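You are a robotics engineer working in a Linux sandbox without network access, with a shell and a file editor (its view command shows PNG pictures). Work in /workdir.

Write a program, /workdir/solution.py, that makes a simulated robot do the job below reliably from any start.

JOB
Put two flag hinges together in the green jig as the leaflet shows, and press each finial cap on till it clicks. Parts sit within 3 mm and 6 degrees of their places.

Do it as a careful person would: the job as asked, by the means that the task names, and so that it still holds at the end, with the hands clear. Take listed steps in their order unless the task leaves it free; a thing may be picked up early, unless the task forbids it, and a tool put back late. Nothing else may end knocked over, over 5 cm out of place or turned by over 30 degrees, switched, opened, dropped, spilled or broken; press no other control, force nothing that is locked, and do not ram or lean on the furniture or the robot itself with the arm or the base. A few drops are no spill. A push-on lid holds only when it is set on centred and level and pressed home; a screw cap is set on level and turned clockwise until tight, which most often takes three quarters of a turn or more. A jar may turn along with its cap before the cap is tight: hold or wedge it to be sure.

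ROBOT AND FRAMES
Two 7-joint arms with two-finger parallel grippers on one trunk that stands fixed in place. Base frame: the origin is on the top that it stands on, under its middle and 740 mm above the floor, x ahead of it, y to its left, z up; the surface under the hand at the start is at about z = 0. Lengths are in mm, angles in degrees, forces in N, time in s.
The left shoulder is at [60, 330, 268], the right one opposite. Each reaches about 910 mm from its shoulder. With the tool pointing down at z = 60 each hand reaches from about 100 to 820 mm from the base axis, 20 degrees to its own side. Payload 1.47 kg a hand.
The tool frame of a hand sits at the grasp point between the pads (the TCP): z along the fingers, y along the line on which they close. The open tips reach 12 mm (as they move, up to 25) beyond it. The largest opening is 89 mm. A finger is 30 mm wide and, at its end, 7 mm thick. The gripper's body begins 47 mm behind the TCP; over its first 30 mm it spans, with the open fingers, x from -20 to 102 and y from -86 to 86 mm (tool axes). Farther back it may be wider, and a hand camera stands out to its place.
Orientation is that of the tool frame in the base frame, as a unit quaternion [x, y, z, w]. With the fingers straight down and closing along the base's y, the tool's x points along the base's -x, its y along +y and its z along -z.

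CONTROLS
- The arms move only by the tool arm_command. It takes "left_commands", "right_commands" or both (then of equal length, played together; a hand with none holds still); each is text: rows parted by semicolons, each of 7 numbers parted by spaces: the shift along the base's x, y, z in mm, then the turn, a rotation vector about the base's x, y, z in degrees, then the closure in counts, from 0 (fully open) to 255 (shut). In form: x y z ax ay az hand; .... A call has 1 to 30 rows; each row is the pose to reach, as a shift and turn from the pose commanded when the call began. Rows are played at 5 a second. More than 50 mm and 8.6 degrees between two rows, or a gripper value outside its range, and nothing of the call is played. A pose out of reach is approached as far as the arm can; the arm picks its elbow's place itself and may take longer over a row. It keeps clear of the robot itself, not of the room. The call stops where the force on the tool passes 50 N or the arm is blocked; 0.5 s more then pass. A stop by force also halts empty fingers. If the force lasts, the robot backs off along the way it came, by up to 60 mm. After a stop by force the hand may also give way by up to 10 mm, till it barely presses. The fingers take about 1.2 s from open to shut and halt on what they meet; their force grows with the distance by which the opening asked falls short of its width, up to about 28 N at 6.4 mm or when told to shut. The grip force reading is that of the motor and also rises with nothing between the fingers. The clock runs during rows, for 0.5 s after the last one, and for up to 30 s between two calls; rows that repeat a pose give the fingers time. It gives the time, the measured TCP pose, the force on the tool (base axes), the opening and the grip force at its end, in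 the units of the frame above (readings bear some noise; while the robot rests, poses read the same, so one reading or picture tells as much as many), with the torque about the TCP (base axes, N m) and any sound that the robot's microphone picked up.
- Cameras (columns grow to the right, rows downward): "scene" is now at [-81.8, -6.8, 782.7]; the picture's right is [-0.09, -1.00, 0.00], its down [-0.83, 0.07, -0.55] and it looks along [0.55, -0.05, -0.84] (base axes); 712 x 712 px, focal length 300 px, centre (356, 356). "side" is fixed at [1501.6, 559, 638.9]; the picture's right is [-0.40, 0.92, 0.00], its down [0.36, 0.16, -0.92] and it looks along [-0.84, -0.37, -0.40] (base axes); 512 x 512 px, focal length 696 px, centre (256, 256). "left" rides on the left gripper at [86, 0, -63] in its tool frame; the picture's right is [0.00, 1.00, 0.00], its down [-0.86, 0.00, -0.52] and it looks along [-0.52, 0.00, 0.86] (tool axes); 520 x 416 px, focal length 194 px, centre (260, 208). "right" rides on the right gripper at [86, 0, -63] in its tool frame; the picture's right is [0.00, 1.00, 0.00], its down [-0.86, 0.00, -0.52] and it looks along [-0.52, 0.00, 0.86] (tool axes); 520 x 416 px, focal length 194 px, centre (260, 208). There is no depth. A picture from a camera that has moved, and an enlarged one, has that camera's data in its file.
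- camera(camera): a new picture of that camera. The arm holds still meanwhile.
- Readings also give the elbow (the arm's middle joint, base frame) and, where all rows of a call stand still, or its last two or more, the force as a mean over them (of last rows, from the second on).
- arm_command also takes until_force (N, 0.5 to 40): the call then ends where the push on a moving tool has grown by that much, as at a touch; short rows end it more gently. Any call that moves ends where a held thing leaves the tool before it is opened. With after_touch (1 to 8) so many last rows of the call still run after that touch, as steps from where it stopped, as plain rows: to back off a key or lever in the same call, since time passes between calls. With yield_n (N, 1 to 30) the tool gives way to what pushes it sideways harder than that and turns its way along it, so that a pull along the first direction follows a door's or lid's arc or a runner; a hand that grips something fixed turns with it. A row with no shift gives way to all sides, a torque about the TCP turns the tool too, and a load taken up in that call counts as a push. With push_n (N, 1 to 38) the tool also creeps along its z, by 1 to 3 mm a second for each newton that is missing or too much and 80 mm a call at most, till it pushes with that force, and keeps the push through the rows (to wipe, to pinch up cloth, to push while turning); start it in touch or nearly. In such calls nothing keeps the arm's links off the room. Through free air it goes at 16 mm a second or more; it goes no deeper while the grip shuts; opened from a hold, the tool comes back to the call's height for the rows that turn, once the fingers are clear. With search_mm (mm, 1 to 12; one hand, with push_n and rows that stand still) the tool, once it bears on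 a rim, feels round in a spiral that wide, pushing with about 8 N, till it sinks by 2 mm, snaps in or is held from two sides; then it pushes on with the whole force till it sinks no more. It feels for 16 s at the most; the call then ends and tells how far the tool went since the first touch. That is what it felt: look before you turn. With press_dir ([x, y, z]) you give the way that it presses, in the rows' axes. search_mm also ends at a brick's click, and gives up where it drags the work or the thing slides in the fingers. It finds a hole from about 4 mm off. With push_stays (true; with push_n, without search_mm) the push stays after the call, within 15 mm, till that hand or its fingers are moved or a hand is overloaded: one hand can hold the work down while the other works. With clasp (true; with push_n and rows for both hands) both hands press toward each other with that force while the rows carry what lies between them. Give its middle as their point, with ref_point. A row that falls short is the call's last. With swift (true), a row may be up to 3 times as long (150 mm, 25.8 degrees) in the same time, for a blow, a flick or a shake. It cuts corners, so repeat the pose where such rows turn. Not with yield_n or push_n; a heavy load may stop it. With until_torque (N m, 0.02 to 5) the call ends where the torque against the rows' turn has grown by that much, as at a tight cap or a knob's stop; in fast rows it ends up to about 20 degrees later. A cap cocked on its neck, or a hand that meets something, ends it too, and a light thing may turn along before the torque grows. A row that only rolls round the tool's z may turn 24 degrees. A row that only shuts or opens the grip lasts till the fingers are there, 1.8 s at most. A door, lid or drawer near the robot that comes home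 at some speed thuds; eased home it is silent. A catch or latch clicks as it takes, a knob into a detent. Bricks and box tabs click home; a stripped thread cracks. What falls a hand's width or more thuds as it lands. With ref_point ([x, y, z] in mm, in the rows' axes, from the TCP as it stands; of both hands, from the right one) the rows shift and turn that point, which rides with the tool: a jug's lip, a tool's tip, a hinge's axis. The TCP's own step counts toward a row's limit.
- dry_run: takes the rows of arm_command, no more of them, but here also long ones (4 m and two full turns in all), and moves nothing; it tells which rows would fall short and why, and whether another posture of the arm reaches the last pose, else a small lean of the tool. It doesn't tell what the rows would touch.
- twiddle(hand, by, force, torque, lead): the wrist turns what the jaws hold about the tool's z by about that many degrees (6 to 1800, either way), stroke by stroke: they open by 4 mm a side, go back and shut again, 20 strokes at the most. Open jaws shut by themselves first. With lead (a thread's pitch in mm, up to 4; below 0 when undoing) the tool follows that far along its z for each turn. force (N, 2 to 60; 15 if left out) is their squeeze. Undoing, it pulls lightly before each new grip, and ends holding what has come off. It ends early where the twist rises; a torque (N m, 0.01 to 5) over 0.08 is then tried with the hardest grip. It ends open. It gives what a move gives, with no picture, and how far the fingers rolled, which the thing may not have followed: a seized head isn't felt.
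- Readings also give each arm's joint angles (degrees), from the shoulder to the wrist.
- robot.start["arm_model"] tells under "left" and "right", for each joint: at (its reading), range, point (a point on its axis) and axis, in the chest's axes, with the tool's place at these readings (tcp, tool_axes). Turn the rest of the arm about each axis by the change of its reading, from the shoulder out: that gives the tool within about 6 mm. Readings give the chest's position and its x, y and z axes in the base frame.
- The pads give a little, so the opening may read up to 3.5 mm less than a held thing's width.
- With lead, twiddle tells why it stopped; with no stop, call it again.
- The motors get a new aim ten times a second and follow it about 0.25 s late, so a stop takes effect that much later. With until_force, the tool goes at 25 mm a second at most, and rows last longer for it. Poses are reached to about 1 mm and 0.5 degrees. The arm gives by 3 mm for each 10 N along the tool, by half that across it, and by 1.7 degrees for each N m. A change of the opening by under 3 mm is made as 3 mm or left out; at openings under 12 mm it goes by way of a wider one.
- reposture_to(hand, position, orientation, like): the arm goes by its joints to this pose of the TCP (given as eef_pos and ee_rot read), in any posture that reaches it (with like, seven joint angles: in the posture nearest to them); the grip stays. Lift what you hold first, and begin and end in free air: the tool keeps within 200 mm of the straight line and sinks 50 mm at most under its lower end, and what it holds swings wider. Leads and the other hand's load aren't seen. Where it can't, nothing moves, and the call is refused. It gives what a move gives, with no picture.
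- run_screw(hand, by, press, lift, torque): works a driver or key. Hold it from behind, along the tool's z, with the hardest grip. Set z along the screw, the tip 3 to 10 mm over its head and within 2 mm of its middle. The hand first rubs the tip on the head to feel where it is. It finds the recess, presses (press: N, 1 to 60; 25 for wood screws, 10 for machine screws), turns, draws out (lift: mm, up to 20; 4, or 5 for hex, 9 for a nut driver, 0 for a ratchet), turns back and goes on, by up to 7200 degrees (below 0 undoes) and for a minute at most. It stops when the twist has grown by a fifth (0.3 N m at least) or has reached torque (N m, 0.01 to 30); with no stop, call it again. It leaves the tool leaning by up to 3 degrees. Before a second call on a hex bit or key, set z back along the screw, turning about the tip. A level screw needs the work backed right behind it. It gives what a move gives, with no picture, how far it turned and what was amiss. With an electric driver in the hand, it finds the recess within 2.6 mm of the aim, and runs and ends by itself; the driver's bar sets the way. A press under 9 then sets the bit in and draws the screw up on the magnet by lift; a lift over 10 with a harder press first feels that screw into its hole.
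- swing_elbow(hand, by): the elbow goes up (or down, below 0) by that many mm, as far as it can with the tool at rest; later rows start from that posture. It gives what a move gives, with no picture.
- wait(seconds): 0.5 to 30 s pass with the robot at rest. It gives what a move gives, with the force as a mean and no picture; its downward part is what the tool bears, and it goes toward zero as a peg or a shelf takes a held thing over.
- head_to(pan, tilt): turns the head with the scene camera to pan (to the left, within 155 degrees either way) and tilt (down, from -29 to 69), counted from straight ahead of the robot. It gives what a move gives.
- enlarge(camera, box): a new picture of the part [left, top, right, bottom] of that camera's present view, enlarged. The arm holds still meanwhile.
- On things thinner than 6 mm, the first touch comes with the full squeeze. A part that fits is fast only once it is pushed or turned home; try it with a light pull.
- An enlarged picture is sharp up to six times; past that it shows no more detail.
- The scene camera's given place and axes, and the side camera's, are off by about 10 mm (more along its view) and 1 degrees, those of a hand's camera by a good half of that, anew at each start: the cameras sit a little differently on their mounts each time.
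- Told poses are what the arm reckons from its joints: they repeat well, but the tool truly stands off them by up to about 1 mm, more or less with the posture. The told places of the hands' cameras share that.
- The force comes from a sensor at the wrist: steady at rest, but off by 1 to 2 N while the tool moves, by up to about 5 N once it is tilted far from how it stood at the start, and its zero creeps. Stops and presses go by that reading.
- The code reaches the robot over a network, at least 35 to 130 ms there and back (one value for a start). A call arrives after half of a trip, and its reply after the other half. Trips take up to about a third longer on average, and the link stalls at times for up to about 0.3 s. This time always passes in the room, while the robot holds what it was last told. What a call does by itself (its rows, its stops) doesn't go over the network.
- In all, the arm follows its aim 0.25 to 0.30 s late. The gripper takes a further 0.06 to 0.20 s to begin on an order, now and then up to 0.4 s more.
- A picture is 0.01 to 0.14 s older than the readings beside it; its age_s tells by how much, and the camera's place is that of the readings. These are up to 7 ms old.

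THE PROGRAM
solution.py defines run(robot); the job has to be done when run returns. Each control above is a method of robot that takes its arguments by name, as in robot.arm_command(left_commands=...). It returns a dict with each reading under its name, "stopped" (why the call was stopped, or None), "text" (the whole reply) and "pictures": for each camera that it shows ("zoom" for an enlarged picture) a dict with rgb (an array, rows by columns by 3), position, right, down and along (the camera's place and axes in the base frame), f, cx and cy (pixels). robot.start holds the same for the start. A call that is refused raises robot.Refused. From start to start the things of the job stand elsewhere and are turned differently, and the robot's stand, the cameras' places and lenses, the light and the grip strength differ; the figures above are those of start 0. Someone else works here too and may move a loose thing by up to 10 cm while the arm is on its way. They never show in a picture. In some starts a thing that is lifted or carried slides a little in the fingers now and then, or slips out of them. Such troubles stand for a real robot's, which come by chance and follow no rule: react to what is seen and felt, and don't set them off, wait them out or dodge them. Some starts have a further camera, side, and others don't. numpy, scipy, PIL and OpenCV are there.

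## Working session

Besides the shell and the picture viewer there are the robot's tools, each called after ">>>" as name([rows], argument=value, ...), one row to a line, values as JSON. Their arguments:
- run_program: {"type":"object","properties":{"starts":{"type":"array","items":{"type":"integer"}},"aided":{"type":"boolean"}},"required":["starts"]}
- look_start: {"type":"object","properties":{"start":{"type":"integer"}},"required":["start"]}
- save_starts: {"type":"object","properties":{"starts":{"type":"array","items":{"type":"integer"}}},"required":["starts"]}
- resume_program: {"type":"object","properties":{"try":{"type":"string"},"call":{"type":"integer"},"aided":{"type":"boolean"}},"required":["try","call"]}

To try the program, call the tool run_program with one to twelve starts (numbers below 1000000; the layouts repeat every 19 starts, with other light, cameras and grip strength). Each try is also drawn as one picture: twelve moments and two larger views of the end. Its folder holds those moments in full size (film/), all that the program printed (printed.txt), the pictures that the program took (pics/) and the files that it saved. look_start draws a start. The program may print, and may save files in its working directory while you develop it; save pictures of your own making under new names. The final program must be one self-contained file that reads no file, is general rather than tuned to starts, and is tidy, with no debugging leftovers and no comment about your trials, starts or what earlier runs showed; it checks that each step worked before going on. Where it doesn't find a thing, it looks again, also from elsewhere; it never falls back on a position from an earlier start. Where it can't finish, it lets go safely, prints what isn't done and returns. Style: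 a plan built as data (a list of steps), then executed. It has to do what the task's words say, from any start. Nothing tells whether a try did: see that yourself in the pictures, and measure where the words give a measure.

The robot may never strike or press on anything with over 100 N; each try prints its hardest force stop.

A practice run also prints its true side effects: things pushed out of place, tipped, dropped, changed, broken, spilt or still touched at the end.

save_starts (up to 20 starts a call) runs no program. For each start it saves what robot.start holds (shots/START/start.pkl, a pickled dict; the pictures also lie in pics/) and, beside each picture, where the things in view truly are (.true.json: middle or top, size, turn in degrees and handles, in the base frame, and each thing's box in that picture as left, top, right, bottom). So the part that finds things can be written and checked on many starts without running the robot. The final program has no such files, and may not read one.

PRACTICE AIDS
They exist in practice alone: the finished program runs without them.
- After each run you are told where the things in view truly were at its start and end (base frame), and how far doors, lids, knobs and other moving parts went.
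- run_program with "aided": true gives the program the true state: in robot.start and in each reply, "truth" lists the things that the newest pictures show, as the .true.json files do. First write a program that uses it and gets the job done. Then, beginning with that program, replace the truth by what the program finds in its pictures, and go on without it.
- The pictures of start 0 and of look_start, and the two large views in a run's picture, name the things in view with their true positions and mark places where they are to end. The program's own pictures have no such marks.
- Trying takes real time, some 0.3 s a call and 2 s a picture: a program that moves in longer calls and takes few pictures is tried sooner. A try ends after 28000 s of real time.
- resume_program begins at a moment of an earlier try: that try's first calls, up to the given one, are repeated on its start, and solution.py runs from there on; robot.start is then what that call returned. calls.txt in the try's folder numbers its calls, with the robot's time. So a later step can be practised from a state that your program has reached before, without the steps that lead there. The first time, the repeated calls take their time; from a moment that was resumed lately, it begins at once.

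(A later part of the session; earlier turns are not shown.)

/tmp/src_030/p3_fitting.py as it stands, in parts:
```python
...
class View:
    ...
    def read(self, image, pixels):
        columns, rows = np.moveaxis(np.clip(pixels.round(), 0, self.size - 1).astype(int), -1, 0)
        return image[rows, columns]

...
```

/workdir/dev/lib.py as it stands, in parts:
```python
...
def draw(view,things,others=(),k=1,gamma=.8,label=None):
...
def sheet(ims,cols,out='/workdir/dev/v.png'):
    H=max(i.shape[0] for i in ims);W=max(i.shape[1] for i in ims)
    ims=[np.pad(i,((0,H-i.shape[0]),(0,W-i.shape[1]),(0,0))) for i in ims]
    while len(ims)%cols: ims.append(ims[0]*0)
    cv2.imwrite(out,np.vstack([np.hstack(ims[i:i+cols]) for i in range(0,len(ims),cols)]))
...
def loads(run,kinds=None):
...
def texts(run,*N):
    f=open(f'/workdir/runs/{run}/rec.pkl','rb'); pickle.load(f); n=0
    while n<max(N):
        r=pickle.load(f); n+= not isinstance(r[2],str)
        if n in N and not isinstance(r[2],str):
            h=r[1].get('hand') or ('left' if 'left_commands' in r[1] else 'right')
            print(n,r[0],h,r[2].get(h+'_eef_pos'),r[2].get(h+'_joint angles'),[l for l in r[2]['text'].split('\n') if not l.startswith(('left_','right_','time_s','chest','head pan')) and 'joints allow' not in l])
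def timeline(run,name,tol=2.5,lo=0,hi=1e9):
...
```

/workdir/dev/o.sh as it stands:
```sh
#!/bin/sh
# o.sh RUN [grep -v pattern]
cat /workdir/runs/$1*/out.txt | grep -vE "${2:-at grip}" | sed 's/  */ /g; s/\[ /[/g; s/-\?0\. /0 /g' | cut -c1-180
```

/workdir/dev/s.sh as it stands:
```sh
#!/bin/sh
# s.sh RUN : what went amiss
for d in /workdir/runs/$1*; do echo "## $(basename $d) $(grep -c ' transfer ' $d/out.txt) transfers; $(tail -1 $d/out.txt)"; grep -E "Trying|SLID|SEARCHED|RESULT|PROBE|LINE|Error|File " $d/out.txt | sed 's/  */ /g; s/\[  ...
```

```bash
cd /workdir; sh dev/s.sh 031 | cut -c1-170; sh dev/o.sh 031_start85 "at grip|\| off|^jig" | sed -n 1,60p
```

```text
## 031_start75 20 transfers; wall 2185 cpu 505
 30 LINE instead False
 31 LINE instead it fell short
put the pin of hinge 1: the pin has slipped out of the fingers.
 132 SLID [1.1 -0.2 2.5] [-0.2 0.1 0.1] 0.77 gap 9.8
 205 SLID [-3.7 0.1 -3.6] [-0.5 -18.2 0.3] 0.69 gap 2.7
      4 put the lower leaf of hinge 2: the leaf does not come to rest where it should.
 316 LINE instead False
 321 PROBE (0, 3)
 323 PROBE (0, -3)
 325 PROBE (3, 0)
 327 PROBE (-3, 0)
 329 PROBE (0, 6)
 331 PROBE (0, -6)
 335 LINE instead False
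113 left the tool;277 left the tool;455 left the tool;594 left the tool;661 heard: snap stops so far;672 heard: snap stops so far;
## 031_start78 14 transfers; wall 1445 cpu 289
 341 PROBE (0, 3)
 343 PROBE (0, -3)
 345 PROBE (3, 0)
RESULT ok 896.1 clicks 2
399 heard: snap;416 heard: snap;
## 031_start79 14 transfers; wall 1849 cpu 431
 135 SEARCHED [0.9 0.8 -1. ]
 347 PROBE (0, 3)
 349 PROBE (0, -3)
RESULT ok 1101.3 clicks 2
422 heard: snap;433 heard: snap;
## 031_start81 26 transfers; wall 2791 cpu 943
 239 SLID [-2.6 -0.1 2.2] [1.2 1.2 -0.2] 0.82 gap 17.9
put the upper leaf of hinge 1: the left arm has no clear way.
put the upper leaf of hinge 1: the left arm stopped on its way: stopped (left hand): the held thing left the tool; the commanded pose is now the measu
put the upper leaf of hinge 2: the left arm stopped on its way: stopped (left hand): the held thing left the tool; the commanded pose is now the measu
 457 LINE instead False
put the cap of hinge 1: the cap has slipped out of the fingers.
put the cap of hinge 2: the right arm stopped on its way: stopped (right hand): the held thing left the tool; the commanded pose is now the measured o
put the cap of hinge 2: the cap has slipped out of the fingers.
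 642 PROBE (0, 3)
put the cap of hinge 2: the cap is not seen in its place.
RESULT ok 1771.6 clicks 2
335 left the tool;428 heard: thud;429 left the tool;556 left the tool;596 left the tool;616 left the tool;644 heard: thud;705 leant on something;715 heard: snap;727 heard
## 031_start83 14 transfers; wall 1604 cpu 394
make room for the hinges: the thrust ring is not seen where it was.
 119 SEARCHED [2. -3.5 -0.3]
RESULT ok 906.3 clicks 2
364 heard: snap;376 heard: snap;
## 031_start85 8 transfers; wall 1957 cpu 702
      2 put the pin of hinge 1: the pin has slipped out of the fingers.
 163 SLID [1.7 0.3 -7.7] [-0.2 10.9 -0.4] 0.69 gap 10.0
put the pin of hinge 1: the pin has slid too far in the fingers.
put the pin of hinge 1: the pin is not seen where it was.
 282 SLID [-0.6 0.1 0.5] [-0.2 -4.7 0.2] 0.85 gap 10.0
 293 SEARCHED [-2.8 -1.5 5.9]
 294 SEARCHED [-5.8 -2.4 3.3]
put the pin of hinge 2: the pin is not seen in its place.
      7 put the pin of hinge 2: no pin can be taken there.
RESULT Not done: put the pin of hinge 2 1139.0 clicks 0
72 left the tool;121 left the tool;
== 0 find the jig and set up the cameras 0.0
== 50 find the parts 91.1
 59 examined cap [142.4 234.9 8.7] tilt 90 s11.1 True
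 63 examined cap [320.6 205.9 8.7] tilt 90 s11.0 True
== 63 make room for the hinges 152.6
== 63 put the pin of hinge 1 in its place 152.6
 63 transfer left pin [167.7 164.6 59.5] tilt 0 s0.0 w 10 21 hold [8.5 0 40.3] tilts -15 -15 cost 7.0 to [385. 349. 64.] cpu 117
 66 sight [-0.2 -0.3 0 ] [0 0 -0.] 0.86
 68 sight [0.1 0.1 0 ] [0 0 -0.] 0.92
 73 TROUBLE the pin has slipped out of the fingers
 106 examined pin [124. 211.2 7. ] tilt 92 s5.7 True
Trying to put the pin of hinge 1 in its place: the pin has slipped out of the fingers.
== 106 put the pin of hinge 1 in its place 358.9
 106 transfer right pin [132.9 128.6 59.5] tilt 0 s0.0 w 10 21 hold [-8.5 0 40.3] tilts 15 15 cost 4.5 to [385. 349. 63.] cpu 271
 109 sight [-0.1 0.7 0 ] [0 0 0.] 0.89
 111 sight [0.1 0.1 0 ] [0 0 -0.] 0.88
 120 load [-0.1 -0.1 0.2] [0 -0.1 0 ] 0.71 gap 10.0
 124 TROUBLE the pin has slipped out of the fingers
 128 on pin pin [385. 348.5 66.9] tilt 0 s0.3 0.25768563063864575 3.400418537038649
 138 examined pin [321. 451.7 7. ] tilt 92 s5.6 True
 142 examined cap [285.3 430.2 8.7] tilt 90 s5.3 True
 146 examined leaf [314.6 468.8 20 ] tilt 0 s6.2 True
Trying to put the pin of hinge 1 in its place: the pin has slipped out of the fingers.
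== 146 put the pin of hinge 1 in its place 487.9
 146 transfer right pin [124. 211.2 7. ] tilt 92 s5.7 w 10 21 hold [28.5 0 12.8] tilts -20 -20 cost 32.1 to [252. -166. 7.] cpu 334
 153 sight [-0.7 -0.8 0 ] [0 0 -1.5] 0.73
 155 sight [-2.8 1.5 0 ] [0 0 -1.1] 0.55
 163 SLID [1.7 0.3 -7.7] [-0.2 10.9 -0.4] 0.69 gap 10.0
 163 TROUBLE the pin has slid too far in the fingers
 167 load [0.8 0.3 0.6] [0 -1.1 0 ] 0.76 gap 10.0
 169 lowered -2.4 of 0
 175 examined pin [253.5 -167.4 7. ] tilt 92 s9.4 True
Trying to put the pin of hinge 1 in its place: the pin has slid too far in the fingers.
== 175 put the pin of hinge 1 in its place 560.9
 175 transfer left pin [253.5 -167.4 7. ] tilt 92 s9.4 w 10 21 hold [-33. 0 20.2] tilts -2 -2 cost 26.5 to [252. -166. 7.] cpu 362
 182 sight [-0.3 0.7 0 ] [0 0 0.1] 0.48
 184 sight [-1.3 0.1 0 ] [0 0 3.4] 0.41
 187 skim True 0.039131823321792325 [-0.3 0.2 1. ]
 192 load [-0.6 0.1 -0.2] [0 -0.1 -0.1] 0.76 gap 10.0
 194 lowered 0.4 of 0
 196 transfer right pin [251.6 -166. 7. ] tilt 92 s0.0 w 10 21 hold [1.3 0 31.3] tilts 47 -45 cost 22.9 to [385. 349. 64.] cpu 369
 204 sight [1.3 1.3 0 ] [0 0 2.5] 0.43
 206 sight [-0.3 0.4 0 ] [0 0 -0.] 0.35
 207 TROUBLE the pin is not seen where it was
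 215 examined pin [253.1 -163.5 7. ] tilt 92 s11.4 True
Trying to put the pin of hinge 1 in its place: the pin is not seen where it was.
== 215 put the pin of hinge 1 in its place 657.0
 215 transfer right pin [253.1 -163.5 7. ] tilt 92 s11.4 w 10 21 hold [-1.3 0 31.4] tilts 55 -38 cost 21.4 to [385. 349. 63.] cpu 376
 220 sight [0.6 -0.6 0 ] [0 0 1.2] 0.35
 222 sight [-0.9 -0.2 0 ] [0 0 1.3] 0.42
 225 skim True 0.6275038607436336 [0 0.2 0.4]
 233 load [0.3 -0.1 0.4] [0.1 0.1 -0.1] 0.64 gap 10.0
 235 sound 0.36947947088482636
 238 load [0 0 -0.1] [0 -0.2 0 ] 0.60 gap 10.0
 239 aim [-0.6 0.8 0.2] 0.77
 241 lowered 0.2 of 9
 244 check [-0.4 0.6 0.3] [-0.1 0 0 ] 0.87
== 244 put the pin of hinge 2 in its place 719.8
 244 transfer left pin [321. 451.7 7. ] tilt 92 s5.6 w 10 15 hold [-44.7 0 28. ] tilts -10 -10 cost 36.7 to [634. 427. 7.] cpu 391
 253 sight [-0.8 1.5 0 ] [0 0 -1.4] 0.36
```

```bash
cd /workdir && sh dev/o.sh 031_start85 "at grip|\| off|^jig" | sed -n 61,84p; sed -n 282,296p runs/031_start85/cmds.txt | cut -c1-200; python3 - <<'E'
exec(open('/workdir/dev/lib.py').read())
timeline('031_start85','hinge pin',2.5,270,320); texts('031_start85',293,294)
for n,v,t,c,x,tool in loads('031_start85',['pin']): print(n,'model',t.middle,'true',c,x.get('tilt'))
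E
```

```text
 255 sight [-0.1 1.7 -1.1] [1.3 0.9 1.2] 0.78
 258 skim True -0.1232201609439798 [-0.3 0 0.8]
 263 load [-0.7 0.4 0.5] [-0.1 0.7 -0.6] 0.75 gap 10.0
 265 lowered 1.0 of 0
 267 transfer left pin [634.2 427.4 7. ] tilt 92 s0.0 w 10 21 hold [1.3 0 31.3] tilts 47 -45 cost 19.4 to [289. 253. 64.] cpu 394
 270 sight [0.4 -0.6 0 ] [0 0 -2.6] 0.47
 272 sight [0.4 -0.2 0 ] [0 0 -0.3] 0.50
 275 skim True 0.7037735741106772 [0 0.6 1.3]
 282 SLID [-0.6 0.1 0.5] [-0.2 -4.7 0.2] 0.85 gap 10.0
 284 load [0 0 -0.] [0 0 -0.] 0.84 gap 10.0
 286 sound -0.09062928434451578
 289 load [0 0 0.] [0 0.1 0 ] 0.82 gap 10.0
 290 aim [-0.2 -1.2 -0.5] 0.82
 292 lowered 8.5 of 9
 293 SEARCHED [-2.8 -1.5 5.9]
 294 SEARCHED [-5.8 -2.4 3.3]
 297 check [-0.4 -0.9 -0.3] [0 -0.4 0.1] 0.20
 301 on pin pin [289. 252.4 69.1] tilt 0 s0.3 0.2571147096402962 5.5644656378563635
 301 TROUBLE the pin is not seen in its place
 311 examined pin [257. 293.3 7. ] tilt 92 s4.5 True
Trying to put the pin of hinge 2 in its place: the pin is not seen in its place.
== 311 put the pin of hinge 2 in its place 893.3
 315 examined pin [257.6 293.2 7. ] tilt 92 s4.9 True
Trying to put the pin of hinge 2 in its place: no pin can be taken there.
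282 enlarge {'camera': 'left', 'box': [103, 109, 412, 357]}
283 794.6 repo l 1   -> [331.2, 227.8, 143.9] F [0.3, -0.2, -0.6] gap 10.0 27.7 dq 1  
284 enlarge {'camera': 'left', 'box': [104, 110, 412, 356]}
285 798.2 arm_ l 4  -39.93 29.63 -21.32 -0.03 0.05 0.00 255  -> [291.7, 257.6, 122.4] F [0.3, -0.2, -0.3] gap 10.0 27.6   
286 801.7 arm_ l 19  0.00 0.00 -34.00 0.00 -0.00 -0.00 255 {'until_force': 5.0} -> [291.3, 257.3, 97.1] F [-0.1, 0.0, 1.0] gap 10.0 27.9  STOP stopped in row 14 (left hand): the force on the tool chan
287 803.7 arm_ l 7  40.07 -29.57 46.41 -0.14 -0.22 0.19 255  -> [332.2, 227.6, 143.3] F [-0.2, 0.0, -0.6] gap 10.0 27.4   
288 804.6 repo l 1   -> [332.0, 228.1, 143.8] F [-0.2, 0.0, -0.5] gap 10.0 27.8 dq 1  
289 enlarge {'camera': 'left', 'box': [104, 110, 412, 356]}
290 enlarge {'camera': 'left', 'box': [215, 101, 302, 171]}
291 808.3 arm_ l 3  -25.32 13.56 -34.40 0.00 0.13 0.00 255  -> [306.2, 241.3, 108.8] F [0.4, 0.0, -0.2] gap 10.0 28.3   
292 810.6 arm_ l 21  0.00 0.00 -29.00 -0.00 -0.00 0.00 255 {'until_force': 5.0} -> [306.1, 241.3, 96.6] F [0.4, -0.1, 0.8] gap 10.0 27.7  STOP stopped in row 9 (left hand): the force on the tool chang
293 827.8 arm_ l 1 0.00 0.00 0.00 0.00 0.00 0.00 255 {'push_n': 10, 'search_mm': 4} -> [303.2, 239.8, 94.0] F [0.5, 1.4, 6.9] gap 10.0 27.5   the left tool went since the first touch: [-3.0, -1.4, -2.
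294 844.7 arm_ l 1 0.00 0.00 0.00 0.00 0.00 0.00 255 {'push_n': 10, 'search_mm': 4} -> [300.2, 238.9, 91.4] F [1.0, 0.8, 5.9] gap 10.0 27.8   the left tool went since the first touch: [-3.2, -0.9, -2.
295 846.3 arm_ l 1 0.00 0.00 0.00 0.00 0.00 0.00 195  -> [300.4, 239.3, 91.5] F [0.4, -0.1, 0.4] gap 20.8 0.0   
296 848.8 arm_ l 8  55.03 -34.06 76.23 0.00 0.00 0.00 195  -> [353.9, 205.1, 165.1] F [0.0, 0.0, 0.1] gap 20.8 0.0   
278 arm_ [638.0, 485.0, 81.0] -175.0 92; 279 repo [590.0, 470.0, 228.0] -175.0 92; 280 repo [315.0, 237.0, 227.0] 172.0 1; 281 repo [315.0, 237.0, 117.0] 172.0 1; 283 repo [314.0, 238.0, 120.0] 172.0 3; 285 arm_ [274.0, 268.0, 98.0] 172.0 3; 286 arm_ [274.0, 268.0, 73.0] 172.0 3; 291 arm_ [288.0, 252.0, 85.0] 172.0 3; 292 arm_ [288.0, 252.0, 72.0] 172.0 3; 293 arm_ [286.0, 250.0, 72.0] 180.0 6; 294 arm_ [283.0, 249.0, 72.0] -178.0 11; 295 arm_ [256.0, 295.0, 18.0] -140.0 100; 
293 arm_command left [303.2, 239.8, 94.0] [22.4, 7.1, 2.0, 134.8, -4.8, 78.6, -3.4] ['the left tool went since the first touch: [-3.0, -1.4, -2.4]']
294 arm_command left [300.2, 238.9, 91.4] [22.3, 6.8, 2.5, 135.7, -4.8, 77.7, -3.5] ['the left tool went since the first touch: [-3.2, -0.9, -2.8]']
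120 model [-8.54  0.   40.33] true [-7.79  0.17 40.57] 0
163 model [28.49  0.   12.83] true [30.44 -0.4   3.04] 102
167 model [30.23  0.3   5.16] true [30.68 -0.1   3.36] 89
192 model [-33.    0.   20.2] true [-33.42   0.28  20.25] 92
233 model [-1.26  0.   31.4 ] true [-1.16 -0.09 32.01] 0
238 model [-0.73 -0.05 32.13] true [-0.69 -0.5  32.06] 0
263 model [-44.72  -0.    28.01] true [-46.67   0.34  29.64] 92
282 model [ 1.31  0.   31.27] true [-0.32 -0.07 31.8 ] 1
284 model [ 0.69  0.12 31.78] true [ 0.35 -0.03 31.16] 3
289 model [ 0.66  0.11 31.71] true [-0.33  0.36 31.44] 3
```

```bash
cd /workdir && sh dev/o.sh 031_start75 "at grip|\| off|^jig|PROBE|sight" | awk '$1>=255 && $1<=420 || /Trying/' | head -60; grep -n "STOP" runs/031_start75/cmds.txt | grep -v "changed by as much" | cut -c1-330
```

```text
Trying to put the pin of hinge 1 in its place: the pin has slipped out of the fingers.
Trying to put the lower leaf of hinge 2 in its place: the leaf does not come to rest where it should.
Trying to put the lower leaf of hinge 2 in its place: the leaf does not come to rest where it should.
 255 load [0 0 0.] [0 0 0.] 0.69 gap 2.7
 257 lowered 9.6 of 0
Trying to put the lower leaf of hinge 2 in its place: the leaf does not come to rest where it should.
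 261 load [0 0 -0.] [0 -0.1 0 ] 0.70 gap 2.7
 263 lowered 9.4 of 0
 267 load [0 0 -0.] [0 0 -0.] 0.69 gap 2.7
 269 lowered 9.5 of 0
 273 load [0 0 -0.] [0 -0.1 0 ] 0.69 gap 2.7
 275 lowered 9.2 of 0
Trying to put the lower leaf of hinge 2 in its place: the leaf does not come to rest where it should.
 277 transfer left leaf [277.5 663.1 20 ] tilt 0 s8.7 w 3 14 hold [48.3 0 38.9] tilts 15 15 cost 12.9 to [225. 183. 38.] cpu 319
 291 load [0 0.1 0 ] [-0.2 0 0.5] 0.73 gap 2.7
 292 aim [0.4 1. 0 ] 0.48
 295 lowered -0.0 of 101
 298 check [-0.2 0.2 0 ] [0 -0.1 0.4] 0.96
 298 transfer right thrust ring [323.3 294.5 4. ] tilt 0 s9.3 w 22 33 hold [12. 0 22.3] tilts -15 -15 cost 13.3 to [225. 319. 62.] cpu 330
 316 LINE instead False
 317 load [0 0 0.] [-0.1 0 0.1] 0.80 gap 21.4
 318 aim [0.2 -0.5 -0.3] 0.85
 320 lowered 114.1 of 61
 322 lowered 114.1 of 61
 324 lowered 114.1 of 61
 326 lowered 114.1 of 61
 328 lowered 114.0 of 61
 330 lowered 114.1 of 61
 332 lowered 114.1 of 61
 335 LINE instead False
 336 load [0 0 -0.] [0 0 -0.] 0.79 gap 21.4
 337 aim [0.2 -0.5 -0.3] 0.85
 339 lowered 114.1 of 61
 341 lowered 114.0 of 61
 343 lowered 114.1 of 61
 345 lowered 114.1 of 61
 347 lowered 114.1 of 61
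 349 lowered 114.1 of 61
 351 lowered 114.0 of 61
 354 LINE instead False
 355 load [0 0 -0.] [0 0 0.] 0.80 gap 21.4
 356 aim [0.2 -0.5 -0.3] 0.84
 358 lowered 114.1 of 61
 360 lowered 114.1 of 61
 362 lowered 114.1 of 61
 364 lowered 114.1 of 61
 366 lowered 114.1 of 61
 368 lowered 114.1 of 61
 370 lowered 114.1 of 61
 372 TROUBLE the thrust ring does not come to rest where it should
 376 load [0 0 -0.] [0 -0.1 0 ] 0.78 gap 21.4
 378 lowered 39.3 of 0
 382 SLID [-0.5 0 -0.8] [-2.8 -12.8 0.4] 0.75 gap 21.4
 384 load [0 0 -0.] [-0.7 0.1 0.7] 0.65 gap 21.4
 386 lowered 36.9 of 0
 390 load [0 0 0.] [0 0 -0.] 0.70 gap 21.4
 392 lowered 0.9 of 0
 398 examined thrust ring [465. -109.5 4. ] tilt 0 s8.7 True
 402 examined leaf [430.3 -156.5 5.8] tilt 90 s15.0 True
Trying to put the thrust ring of hinge 1 in its place: the thrust ring does not come to rest where it should.
113:113 309.1 arm_ r 8  14.12 -27.18 93.91 0.00 0.00 0.00 255  -> [250.9, 21.7, 171.1] F [-0.7, -0.1, -0.2] gap 0.0 23.1  STOP stopped in row 7 (right hand): the held thing left the tool; the commanded pose is now the measured one
277:277 599.8 arm_ r 4  0.41 -29.66 33.85 -0.19 -0.03 -0.01 255  -> [464.4, -179.1, 85.3] F [-0.4, 0.0, -0.4] gap 0.0 22.2  STOP stopped in row 4 (right hand): the held thing left the tool; the commanded pose is now the measured one
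378:378 759.3 arm_ r 16  -15.26 -0.27 -47.47 0.72 1.98 0.43 255 {'until_force': 5.0} -> [475.0, -105.7, 67.9] F [0.0, 0.4, 0.4] gap 21.4 27.7  STOP stops so far: 1, the hardest at 55 N stopped in row 1 (right hand): the force on the tool passed its limit at 55 N (the readings are from after the stop); the commanded pose is now t
455:455 903.0 repo l 1   -> [263.1, 559.6, 251.7] F [-1.1, 0.7, -0.4] gap 0.0 23.1 dq 193 STOP heard: thud stops so far: 1, the hardest at 55 N stopped (left hand): the held thing left the tool; the commanded pose is now the measured one
594:594 1217.4 arm_ l 8  -0.00 0.00 100.00 0.00 0.00 0.00 255  -> [328.5, 213.1, 107.1] F [0.2, 0.0, -0.3] gap 0.0 22.7  STOP stops so far: 1, the hardest at 55 N stopped in row 8 (left hand): the held thing left the tool; the commanded pose is now the measured one
```

```bash
cd /workdir && sh dev/o.sh 031_start75 "at grip|\| off|^jig|PROBE|sight" | awk '$1>=185 && $1<=232' | grep -v "^[a-zT=]" | head -30; sed -n '315,316p;319p;377p' runs/031_start75/cmds.txt | cut -c1-330; python3 - <<'E'
exec(open('/workdir/dev/lib.py').read())
timeline('031_start75','flag leaf',4,203,222);timeline('031_start75','flag leaf',4,274,281)
ims=[]
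for n,v,t,c,x,tool in loads('031_start75',['leaf']):
    if 200<n<222 or n in(261,): print(n,'model',t.middle,'true',c,x.get('tilt')); ims.append(draw(v,[t],label=str(n)))
sheet([cv2.resize(i,None,fx=.7,fy=.7) for i in ims],3)
E
for f in runs/0[12]*/out.txt runs/03*/out.txt; do grep -A3 -E "lowered [4-9]\.. of 9$|lowered 1.\.. of 9$" $f | grep -E "of 9|SEARCH|PROBE|check" | sed 's/  */ /g' | cut -c1-40 | tr '\n' ';' | sed "s|^.|$(dirname $f | cut -c6-) |; s/$/\n/"; done
```

```text
 186 lowered 0.6 of 101
 189 check [0.4 1. -0.5] [0.1 0 -0.2] 0.91
 189 transfer right leaf [464.3 -109.5 20 ] tilt 0 s0.0 w 3 14 hold [24.4 0 37.7] tilts 22 22 cost 11.6 to [225. 183. 38.] cpu 306
 205 SLID [-3.7 0.1 -3.6] [-0.5 -18.2 0.3] 0.69 gap 2.7
 205 TROUBLE the leaf has slid too far in the fingers
 207 load [0 0 0.] [0 -0.1 -0.1] 0.69 gap 2.7
 209 lowered 9.8 of 0
 213 load [0 0 0.] [0 0 0.] 0.68 gap 2.7
 215 lowered 9.8 of 0
 219 load [0 0 -0.] [0 -0.1 0 ] 0.68 gap 2.7
 221 lowered 9.8 of 0
 225 load [0 0 0.] [0 -0.1 0 ] 0.69 gap 2.7
 227 lowered 9.7 of 0
 231 load [0 0 0.] [0 0 -0.] 0.69 gap 2.7
315 691.8 repo r 1   -> [253.7, 324.9, 199.1] F [0.7, -0.2, 0.3] gap 21.4 28.0 dq 5  
316 694.1 arm_ r 1 -22.79 -7.34 4.03 -3.10 -6.50 2.37 255 {'until_force': 8} -> [236.1, 320.2, 200.8] F [-0.6, -0.5, -0.2] gap 21.4 28.1   
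319 695.5 arm_ r 3  -16.67 -1.30 -41.13 -0.80 -2.31 0.83 255  -> [236.2, 320.1, 200.8] F [-0.5, -0.4, -0.1] gap 21.4 28.5   
377 758.2 arm_ r 4  -10.11 5.89 -43.49 -0.04 -0.10 -0.00 255  -> [474.5, -106.3, 68.1] F [1.2, -7.0, 46.8] gap 21.4 28.2   
203 repo [224.0, 143.0, 292.0] -90.0 3; 204 repo [224.0, 142.0, 191.0] -90.0 3; 206 repo [464.0, -157.0, 64.0] -90.0 15; 208 arm_ [464.0, -127.0, 30.0] -89.0 15; 
277 arm_ [462.0, -142.0, 20.0] -93.0 0; 
205 model [ 2.64  0.   28.75] true [ 1.97 -0.59 29.72] 3
207 model [-1.05  0.06 25.17] true [ 2.06 -0.24 30.27] 15
213 model [-1.04  0.02 25.18] true [ 2.26 -0.49 30.61] 16
219 model [-1.03  0.02 25.2 ] true [ 1.79 -0.24 30.36] 15
261 model [-0.98  0.02 25.24] true [ 1.83  0.32 29.92] 15
026_start3 163 lowered 9.3 of 9; 164 SEARCHED [-1.9 -3.3 0.2]; 167 check [ 0.1 -0.8 -0.2] [-0. 0. -0.];
026_start4 173 lowered 10.1 of 9; 174 SEARCHED [ 3. -0.9 1.9]; 177 check [ 0.3 0. -0.2] [0. 0.1 0.1] 0;
026_start5 226 lowered 8.4 of 9; 227 SEARCHED [2.5 0.1 0.6]; 230 check [ 0.2 -0.2 -0.1] [-0.1 0.3 -0;
026_start7 173 lowered 8.0 of 9; 174 SEARCHED [ 1.1 -2. -1.2]; 177 check [ 0. -0.5 0. ] [0.1 0. 0.2] 0; 199 lowered 7.9 of 9; 200 SEARCHED [-0.1 0.3 -0.6]; 203 check [-0.2 -0. 0.1] [0. 0.3 0.2] 0;
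026_start8 95 lowered 6.6 of 9; 96 SEARCHED [-4.4 2.9 -1.7]; 99 check [-0.2 -0.1 0.1] [-0.3 0.2 -0.5; 130 lowered 7.7 of 9; 131 SEARCHED [ 1.3 -0.1 0.1]; 134 check [-0.4 -0.3 0.1] [ 0.1 0.3 -0.;
027_start10 211 lowered 7.7 of 9; 212 SEARCHED [0.2 1.3 0.3]; 215 check [ 0.3 -0.6 0.2] [-0.2 -0.1 -0;
027_start12 199 lowered 4.7 of 9; 200 SEARCHED [-1.9 2.5 4. ]; 209 lowered 5.7 of 9; 210 SEARCHED [-2.9 1.7 5.4]; 219 lowered 5.8 of 9; 220 SEARCHED [-0.8 1.6 4.8];
027_start5 209 lowered 6.5 of 9; 210 SEARCHED [ 0.2 1.2 -2.6]; 213 check [ 0.2 0.2 -0.1] [-0.2 0.3 -0.;
028_start14 159 lowered 7.6 of 9; 160 SEARCHED [ 0. 0.6 -1. ]; 163 check [ 0.1 0.3 -0. ] [ 0. -0.2 -0.;
028_start15 195 lowered 9.0 of 9; 196 SEARCHED [-0.6 0.9 7.8]; 210 lowered 9.2 of 9; 211 SEARCHED [-4.1 -1.2 -0.2]; 214 check [-0.1 0.2 -0.1] [-0.1 -0.1 -0;
028_start17 169 lowered 7.9 of 9; 170 SEARCHED [2.5 2.5 7.7]; 184 lowered 7.5 of 9; 185 SEARCHED [2.3 2.6 7.1]; 199 lowered 7.5 of 9; 200 SEARCHED [2.2 3.1 7.6]; 224 lowered 7.2 of 9; 225 SEARCHED [-0.8 -2.2 -1.1]; 228 check [ 0.1 -0.2 0. ] [-0.2 -0.1 -0; 270 lowered 8.1 of 9; 271 SEARCHED [3.4 0.2 5.8]; 285 lowered 7.7 of 9; 286 SEARCHED [ 0.7 -0.3 4.7]; 302 lowered 7.7 of 9; 303 SEARCHED [1.4 3. 5. ]; 338 lowered 8.8 of 9; 339 SEARCHED [-1.2 0.6 -0.7]; 342 check [-0.4 -0.2 0.1] [-0. 0.2 -0.3;
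030_start70 192 lowered 8.2 of 9; 193 SEARCHED [ 2. 0.2 -0.7]; 196 check [ 0.4 0.7 -0.3] [-0.2 0.2 -0.;
031_start79 134 lowered 8.1 of 9; 135 SEARCHED [ 0.9 0.8 -1. ]; 138 check [0.1 0.3 0.2] [ 0.2 0.2 -0.2];
031_start83 118 lowered 8.5 of 9; 119 SEARCHED [ 2. -3.5 -0.3]; 122 check [-0.3 -0.5 0.2] [0.3 0. 0.4] ;
031_start85 292 lowered 8.5 of 9; 293 SEARCHED [-2.8 -1.5 5.9]; 294 SEARCHED [-5.8 -2.4 3.3]; 297 check [-0.4 -0.9 -0.3] [ 0. -0.4 0.;
```

```bash
cd /workdir && sed -n '100,164p;188,368p' src/p4_finding.py
```

```text
def fits_in(part, others):
    """Whether a part can be where it seems to be: on something, and not in it."""
    points = carry(part.at, part.shape.skin(4))
    room = clearance(points, others, 6)
    return room.min() < 5 and (room < -2).mean() < 0.15 + 0.2 * (part.kind is PIN)


def is_borne(part, others):
    """Whether a part's weight comes down among the points on which it lies."""
    points = carry(part.at, part.shape.skin(4))
    feet = points[(clearance(points, others, 3) < 2) & (points[:, 2] < part.lowest + 2), :2].astype(np.float32)
    weight = (0.4 * part.at[:3, 3] + 0.6 * part.middle)[:2]
    return len(feet) > 0 and cv2.pointPolygonTest(cv2.convexHull(feet), tuple(weight), True) > -3


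class Strays:
    """The edges in a view that the known things do not account for."""

    def __init__(self, view, things):
        self.view = view
        self.scale = view.scale(view.on_level(view.size / 2, 15))
        lines = np.zeros(view.size[::-1], np.uint8)
        for thing in things:
            for pixel in view.outline(thing, view.screens(thing, things))[1].round().astype(int):
                cv2.circle(lines, tuple(pixel), int(0.5 * thing.shape.spacing * self.scale + 1), 1, -1)
        self.known = lines | view.silhouette([thing for thing in things if thing.kind not in TOPS]) | ~view.free
        sharp = cv2.GaussianBlur(view.tones, (0, 0), 0.6) - 0.7 * cv2.GaussianBlur(view.tones, (0, 0), 6)
        dx, dy = (cv2.Scharr(sharp, -1, *way, scale=0.04) for way in ((1, 0), (0, 1)))
        self.products = [product.mean(-1) for product in (dx * dx, dx * dy, dy * dy)]
        least = 10 * max(3.0, 2.2 * view.grain)
        edges = cv2.Canny(np.int16(10 * dx), np.int16(10 * dy), least, 1.4 * least, L2gradient=True)
        self.edges = (edges > 0) & (cv2.dilate(self.known, np.ones((2 * int(self.scale + 0.5) + 1,) * 2)) == 0)

    def crowds(self):
        """Points on the bench round which such edges run both ways, the clearest first."""
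        weights = self.edges * self.scale / (self.products[0] + self.products[2] + 1e-6)
        xx, xy, yy = (cv2.GaussianBlur(weights * product, (0, 0), 8 * self.scale) for product in self.products)
        crowd = xx + yy - np.hypot(xx - yy, 2 * xy)
        peaks = (crowd > 0.018) & (crowd == cv2.dilate(crowd, np.ones((int(30 * self.scale),) * 2)))
        return self.view.on_level(np.argwhere(peaks)[np.argsort(-crowd[peaks]), ::-1], 15)

    def length_round(self, point):
        """The length of such edges within 25 mm of a point."""
        pixels = np.argwhere(self.edges)[:, ::-1]
        return (np.linalg.norm(pixels - self.view.project(point), axis=1) < 25 * self.scale).sum() / self.scale

    def merit(self, part, others):
        """The length of the edges that a part would account for, less that of its edges that are lacking."""
        met, shown = self.view.support(part, others, self.known)
        covered = cv2.dilate(self.view.silhouette([part]), np.ones((5, 5))) > 0
        return 0.5 * met - 0.8 * (shown - met) + 0.8 * self.edges[covered].sum() / self.scale


def in_plain_view(views, thing, others, share=0.7):
    points = carry(thing.at, thing.shape.skin(4 * thing.shape.spacing))
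    points = points[points[:, 2] >= np.median(points[:, 2])]
    return all(view.sees(points, view.screens(thing, others)).mean() > share for view in views)


def up_at_rest(part):
    """The direction that would point up if a part lay in the nearest attitude of rest."""
    ups = [part.at[:3, :3] @ (rest[2, :3] * [1, flip, flip])
           for rest, flip in itertools.product(part.kind.rests, (1, -1)[:1 + part.kind.reversible])]
    return max(ups, key=lambda up: up[2])


    def all(self, *kinds):
        return [thing for thing in self.things if thing.kind in kinds]

    def loose(self, *kinds):
        return [part for part in self.all(*kinds) if part not in self.mounted.values()]

    def besides(self, thing):
        return [other for other in self.things if other is not thing]

    def missing(self, kinds):
        return [kind for kind in kinds if len(self.all(kind)) < kind.count]

    @property
    def jig(self):
        return self.all(JIG)[0]

    def depth_on_pin(self, part):
        """How far down a pin in the jig a part is; 0 if it is on none."""
        for pin in self.mounted.values():
            if pin.kind is PIN and np.linalg.norm((part.at - pin.at)[:2, 3]) < 5:
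                return max(PIN_TIP - part.lowest, 0)
        return 0

    def is_hemmed_in(self, part):
        """Whether something that stands higher than a part's underside is close beside it."""
        points = carry(part.at, part.shape.skin(8))[:, None] + grid((-12, 0, 12), (-12, 0, 12), (3,))
        return clearance(points, self.besides(part), 1).min() < 0

    def on_jig(self):
        """The loose parts that lie on the jig."""
        return [part for part in self.loose(*PARTS)
                if self.jig.clearance(part.middle[None] * [1, 1, 0] + 5 * Z)[0] < 0 and not self.depth_on_pin(part)]

    @contextmanager
    def supposing(self, without=(), also=()):
        """For a while, the bench as it would be without some things and with some others."""
        things = self.things
        self.things = [thing for thing in things if thing not in without] + list(also)
        try:
            yield
        finally:
            self.things = things

    def find_fixture(self, views, kind, middle, reach):
        """The fixture of this kind that the views bear out best, apart from those that are known; or None."""
        found = []
        for guess in locate(views, kind, middle, reach):
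            fit(views, {guess: ON_TOP}, self.things, blurs=(6, 5, 4, 3, 2, 1.5, 1))
            foot = carry(guess.at, guess.shape.skin(20)) * [1, 1, 0] + Z
            guess.score = agreement(views, guess, self.things) * np.clip(guess.score / 0.5, 0, 1)
            if guess.score > FIXTURE_SEEN and (clearance(foot, self.all(*FIXTURES), 1) < 0).mean() < 0.03:
                found.append(guess)
        return max(found, key=lambda guess: guess.score, default=None)

    def identify(self, views, board):
        """Tells from its pegs and holes which board this is, and which way round."""
        guesses = [Thing(kind, board.at @ turn(Z, spin)) for kind in BOARDS for spin in (0, 180)]
        with self.supposing(without=[board]):
            for guess in guesses:
                fit(views, {guess: ON_TOP}, self.things, blurs=(6, 4, 3, 2, 1.5, 1))
                guess.score = agreement(views, guess, self.things)
        best = max(guesses, key=lambda guess: guess.score)
        board.kind, board.at = best.kind, best.at

    def falls(self, part, way):
        """How far a part has to go along a downward way to meet the table, and each top that lies in its way."""
        points = carry(part.at, part.shape.skin(4))
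        yield -points[:, 2].min() / way[2]
        for top in self.all(*TOPS):
            plate = top.shape.solids[0]
            depths = (2 * plate.half[2] - points[:, 2]) / way[2]
            over = plate.clearance(carry(inverse(top.at), points + depths[:, None] * way - 2 * Z)) < -1.5
            if over.any():
                yield depths[over].min()

    def settle(self, part, way, on, back):
        """Moves a part by up to so many mm on along a downward way, or back, to rest on the table or a top."""
        part.at = pose(way * min((fall for fall in self.falls(part, way) if -back < fall < on), default=0)) @ part.at

    def guesses(self, strays, point, kind):
        """Poses round a point in which a part would roughly match the stray edges of one view."""
        view = strays.view
        edge_map = EdgeMap(view, point, 2.2 * kind.shape.radius + 20, strays.known)
        for group in attitudes(kind):
            parts = [Thing(kind, at) for at in group]
            place = view.on_level(view.project(point), parts[0].middle[2]) * [1, 1, 0]
            matches = [edge_map.slide(part.placed(pose(place) @ part.at), 0.9 * kind.shape.radius) for part in parts]
            peaks = [match for i, match in enumerate(matches)
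                     if match.score >= max(0.2, matches[i - 1].score, matches[(i + 1) % len(matches)].score)]
            for match in sorted(peaks, key=lambda peak: -peak.score)[:2]:
                sight = unit(match.middle - view.eye)
                resting = [match.placed(pose(fall * sight) @ match.at) for fall in self.falls(match, sight)]
                yield from (guess for guess in resting if fits_in(guess, self.all(*TOPS)))

    def best_of(self, evidence, candidates):
        """Fits the candidates to the views; gives the one that accounts best for their stray edges, or None."""
        if not candidates:
            return None
        views = [strays.view for strays in evidence]
        near = [thing for thing in self.things if thing.clearance(candidates[0].middle[None])[0] < 200]
        coarse = [view.shrunk(view.scale(candidates[0].middle) / 1.2) for view in views]
        for part in candidates:
            fit(coarse, {part: RESTING}, near, blurs=(2.5, 1.6, 1))
        candidates = [part for part in candidates if any(has_its_colour(view, part) for view in coarse)]
        candidates = sorted(candidates, key=lambda part: -agreement(coarse, part, near))[:8]

        def weigh(part, freedom):
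            fit(views, {part: freedom}, near, blurs=(3, 2, 1.5, 1, 0.8, 0.8))
            part.score = np.mean([strays.merit(part, near) for strays in evidence]) / part.shape.radius
            return part.score

        found = []
        for part in sorted(candidates, key=lambda part: -weigh(part, FREE))[:3]:
            flat = part.placed(squared_up(part, 25))
            self.settle(flat, unit(part.middle - np.mean([view.eye for view in views], 0)), 30, 10)
            weigh(flat, ON_TOP)
            part.at, part.score = squared_up(part, 0), LEANING * part.score
            self.settle(part, -Z, 4, 4)
            may_be_flat = not is_leaning(flat) and is_borne(flat, near)
            found += [flat] * may_be_flat + [part] * bool(not may_be_flat or part.offset_from(flat) > 3)
        return max((part for part in found if part.score > PART_SUSPECTED and fits_in(part, near)),
                   key=lambda part: part.score, default=None)

    def check_fixtures(self, views):
        for leaflet in self.all(LEAFLET):
            fit(views, {leaflet: (2, 2, 1e-4, 1e-4, 1e-4, 0.1)}, self.things)
        for board in self.all(*BOARDS):
            if in_plain_view(views, board, (), 0.6):
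                fit(views, {board: ON_TOP}, self.things)
                if agreement(views, board, self.things) < FIXTURE_SEEN:
                    self.things.remove(board)

    def check_nests(self, views):
        """Sees which holes and pegs hold a part; gives those parts."""
        nested = []
        for top, kind in itertools.product(self.all(*TOPS), PARTS):
            for nest in NESTS.get((top.kind, kind), ()):
                part = Thing(kind, top.at @ pose(nest))
                known = [other for other in self.all(kind) if distance(other.at, part.at) < 6]
                others = [thing for thing in self.things if thing not in known]
                if in_plain_view(views, part, others, 0.6) and not set(known) & {*self.mounted.values()}:
                    fit(views, {part: NESTED if kind is PIN else SLIDING}, others)
                    there = agreement(views, part, others) > 0.5 and any(has_its_colour(view, part) for view in views)
                    known = [part.placed(squared_up(part, 10))] * bool(there)
                    self.things = others + known
                nested += known
        return nested

    def check_part(self, views, part, afresh):
        """Measures a part again, if asked afresh with no regard to how it seemed to lie; forgets it if it is gone."""
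        self.things.remove(part)
        evidence = [Strays(view, self.things) for view in views]
        guesses = self.guesses(evidence[0], part.middle, part.kind) if afresh else ()
        found = self.best_of(evidence, [part.placed(part.at), *guesses])
        if found and found.score > PART_SEEN:
            part.at, part.score = found.at, found.score
            self.things.append(part)

    def discover(self, views):
        """Adds the parts that account for stray edges."""
        evidence = [Strays(view, self.things) for view in views]
        for first, point in [(i, point) for i, strays in enumerate(evidence) for point in strays.crowds()[:12]]:
            if min(strays.length_round(point) for strays in evidence) > 25:
                kinds = dict.fromkeys([LEAF, RING, CAP, *self.missing(PARTS)])
                guesses = [guess for kind in kinds for guess in self.guesses(evidence[first], point, kind)]
                part = self.best_of(evidence, guesses)
                if part and part.score > PART_SEEN and in_plain_view(views, part, self.things, 0.6):
                    self.things.append(part)
                    evidence = [Strays(view, self.things) for view in views]
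                elif part:
                    self.suspects.append(part)

    def update(self, views, doubted=None):
        """Brings what is known of one place up to date with views of it from different sides."""
        self.check_fixtures(views)
        nested = self.check_nests(views)
        for part in self.loose(*PARTS):
            if part not in nested and in_plain_view(views, part, self.things, 0.4 if part is doubted else 0.85):
                self.check_part(views, part, part is doubted)
        self.discover(views)
```

View /workdir/dev/v.png

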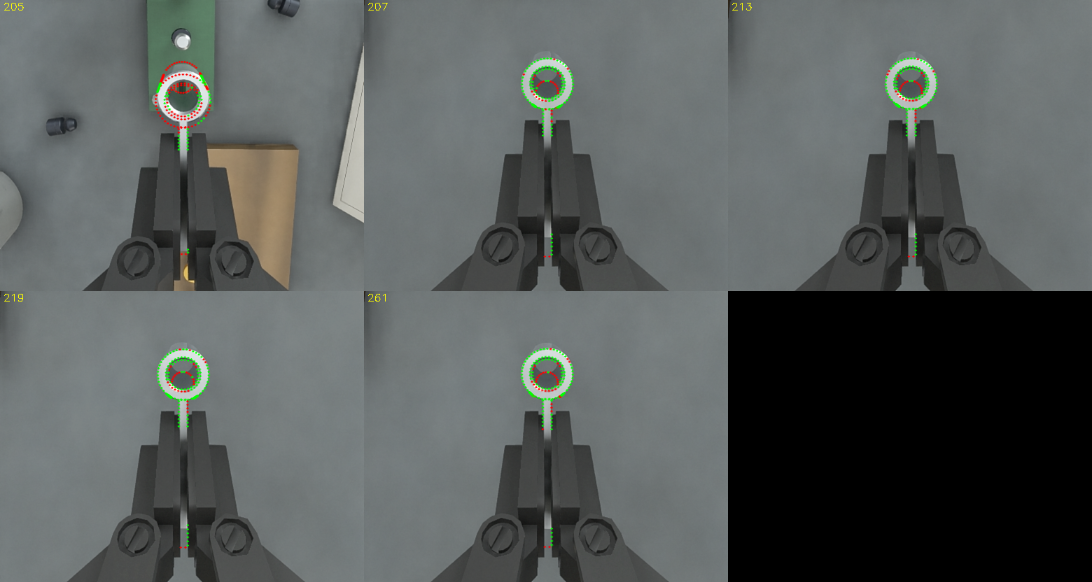

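```bash
cd /workdir && grep -n -A14 "^def attitudes" src/p*.py | cut -d- -f3- | cut -c1-140; grep -n -A14 "^def fit_closely" src/p*.py | cut -d- -f3-| cut -c1-140; grep -hE "^(ACROSS|IN_FINGERS|PIVOTING|DANGLING|LEANING|RESTING|FREE|PART_SEEN|PART_SUSP)" src/p*; cat dev/e_held.py; python3 - <<'E'
exec(open('/workdir/dev/lib.py').read())
texts('031_start75',316,319)
E
```

```text
src/p4_finding.py:77:def attitudes(kind):
    """The ways in which a part may stand, lie or lean on a top, each at all headings, over the origin."""
    groups = []
    for at in (*kind.rests, *(turn(Y, lean) for lean in kind.leans)):
        at = over_origin(kind, at)
        count = 1 if kind.round and at[2, 2] > 0.99 else int(1.25 * kind.shape.radius)
        groups.append([turn(Z, 360 * i / count) @ at for i in range(count)])
    return groups


def has_its_colour(view, part):
    """A washer is brass, a cap black, and the rest steel."""
    covered = view.silhouette([part])
    width = 2 * int(8 * view.scale(part.middle)) + 1
    around = cv2.dilate(covered, np.ones((width, width))) - covered
src/p3_fitting.py:232:def fit_closely(view, thing, freedom, others=(), **options):
    """A thing as a close view shows it, from a few millimetres off. One view tells little along its own sight."""
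    if freedom in (ACROSS, ACROSS_ONLY):
        options["axes"] = frame(view.eye, view.rays(view.size / 2), view.at[:3, 0])[:3, :3]
    seen, scale = thing.placed(thing.at), view.scale(thing.middle)
    for density, blurs in ((1.6, (4, 3, 2, 1.2)), (6, (3, 2, 1.5, 1, 1))):
        fit([view.shrunk(scale / density)], {seen: freedom}, others, blurs=blurs, **options)
    seen.score = agreement([view.shrunk(scale / 2.5)], seen, others)
    return seen


def fit_mount(views, fingers):
    """Finds how a hand's camera sits from views of its fingers; tells how well they then agree."""
    mount, ticks = views[0].mount, np.arange(-13.0, 13.1)
    shifts, scores = grid(ticks, ticks, 1.5 * ticks), 0
FREE = (20, 20, 20, 20, 20, 20)
ACROSS = (5, 5, 1e-4, 0.2, 0.2, 5)
ACROSS_ONLY = (5, 5, 1e-4, 1e-4, 1e-4, 1e-4)
IN_FINGERS = (3, 0.3, 3, 0.5, 5, 0.5)
DANGLING = (0.1, 0.3, 0.2, 0.5, 0.17, 1e-4)
PIVOTING = (0.15, 0.3, 0.07, 0.5, 0.2, 1e-4)
RESTING = (20, 20, 3, 6, 6, 20)
PART_SEEN, FIXTURE_SEEN = 3.2, 0.25     # the scores from which things count as seen
PART_SUSPECTED = 1.8                    # the score from which a place is worth a closer look
LEANING = 0.8                           # the share of its score that is left to a part that does not lie flat
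import sys; sys.path.insert(0,'/workdir/dev')
from lib import *
new=View.sees
def old(self,points,others=()):
    seen=self.sample(self.free,points)
    for other in others: seen[seen]=~other.hides(points[seen],self.eye)
    return seen
R={}
for d in sorted(glob.glob('/workdir/runs/02[678]_*'))[int(sys.argv[1])::2]:
    run=os.path.basename(d)
    if not os.path.exists(d+'/loads.pkl'): continue
    for n,v,t,c,x,tool in loads(run,['leaf','thrust ring','washer','cap']):
        if c is None or np.linalg.norm(c-t.middle)>25: continue
        w=2*abs(v.robot_parts[1].at[1,3]); row=[]
        for f in(old,new):
            View.sees=f; t0=time.time(); s=held_part(v,t,(finger_reach(w)-7)*Z,-tool[2,:3]); tl=angle_between((tool@s.at)[:3,2],Z); tt=x.get('tilt') or 0
            row+=[np.linalg.norm(s.middle-c),abs(min(tl,180-tl)-min(tt,180-tt)),s.score,time.time()-t0]
        R.setdefault(t.kind.name,[]).append(row)
        if abs(row[0]-row[4])>1.5 or abs(row[1]-row[5])>4: print(run,n,t.kind.name,np.array(row))
for k,r in R.items(): print(k,len(r),np.mean(r,0),np.min(r,0)[[2,6]])
316 arm_command right [236.1, 320.2, 200.8] [40.0, 64.3, 71.4, 53.3, -42.0, 86.8, 105.2] ['right hand out of reach, approached as far as the arm can: row 1 (row 1: the arm would meet the other arm; short by 8.0 mm and 2.0 degrees)']
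319 arm_command right [236.2, 320.1, 200.8] [40.0, 64.3, 71.4, 53.3, -42.0, 86.8, 105.2] ['right hand out of reach, approached as far as the arm can: row 1 (row 1: the arm would meet the other arm; short by 14.0 mm and 1.0 degrees)']
```

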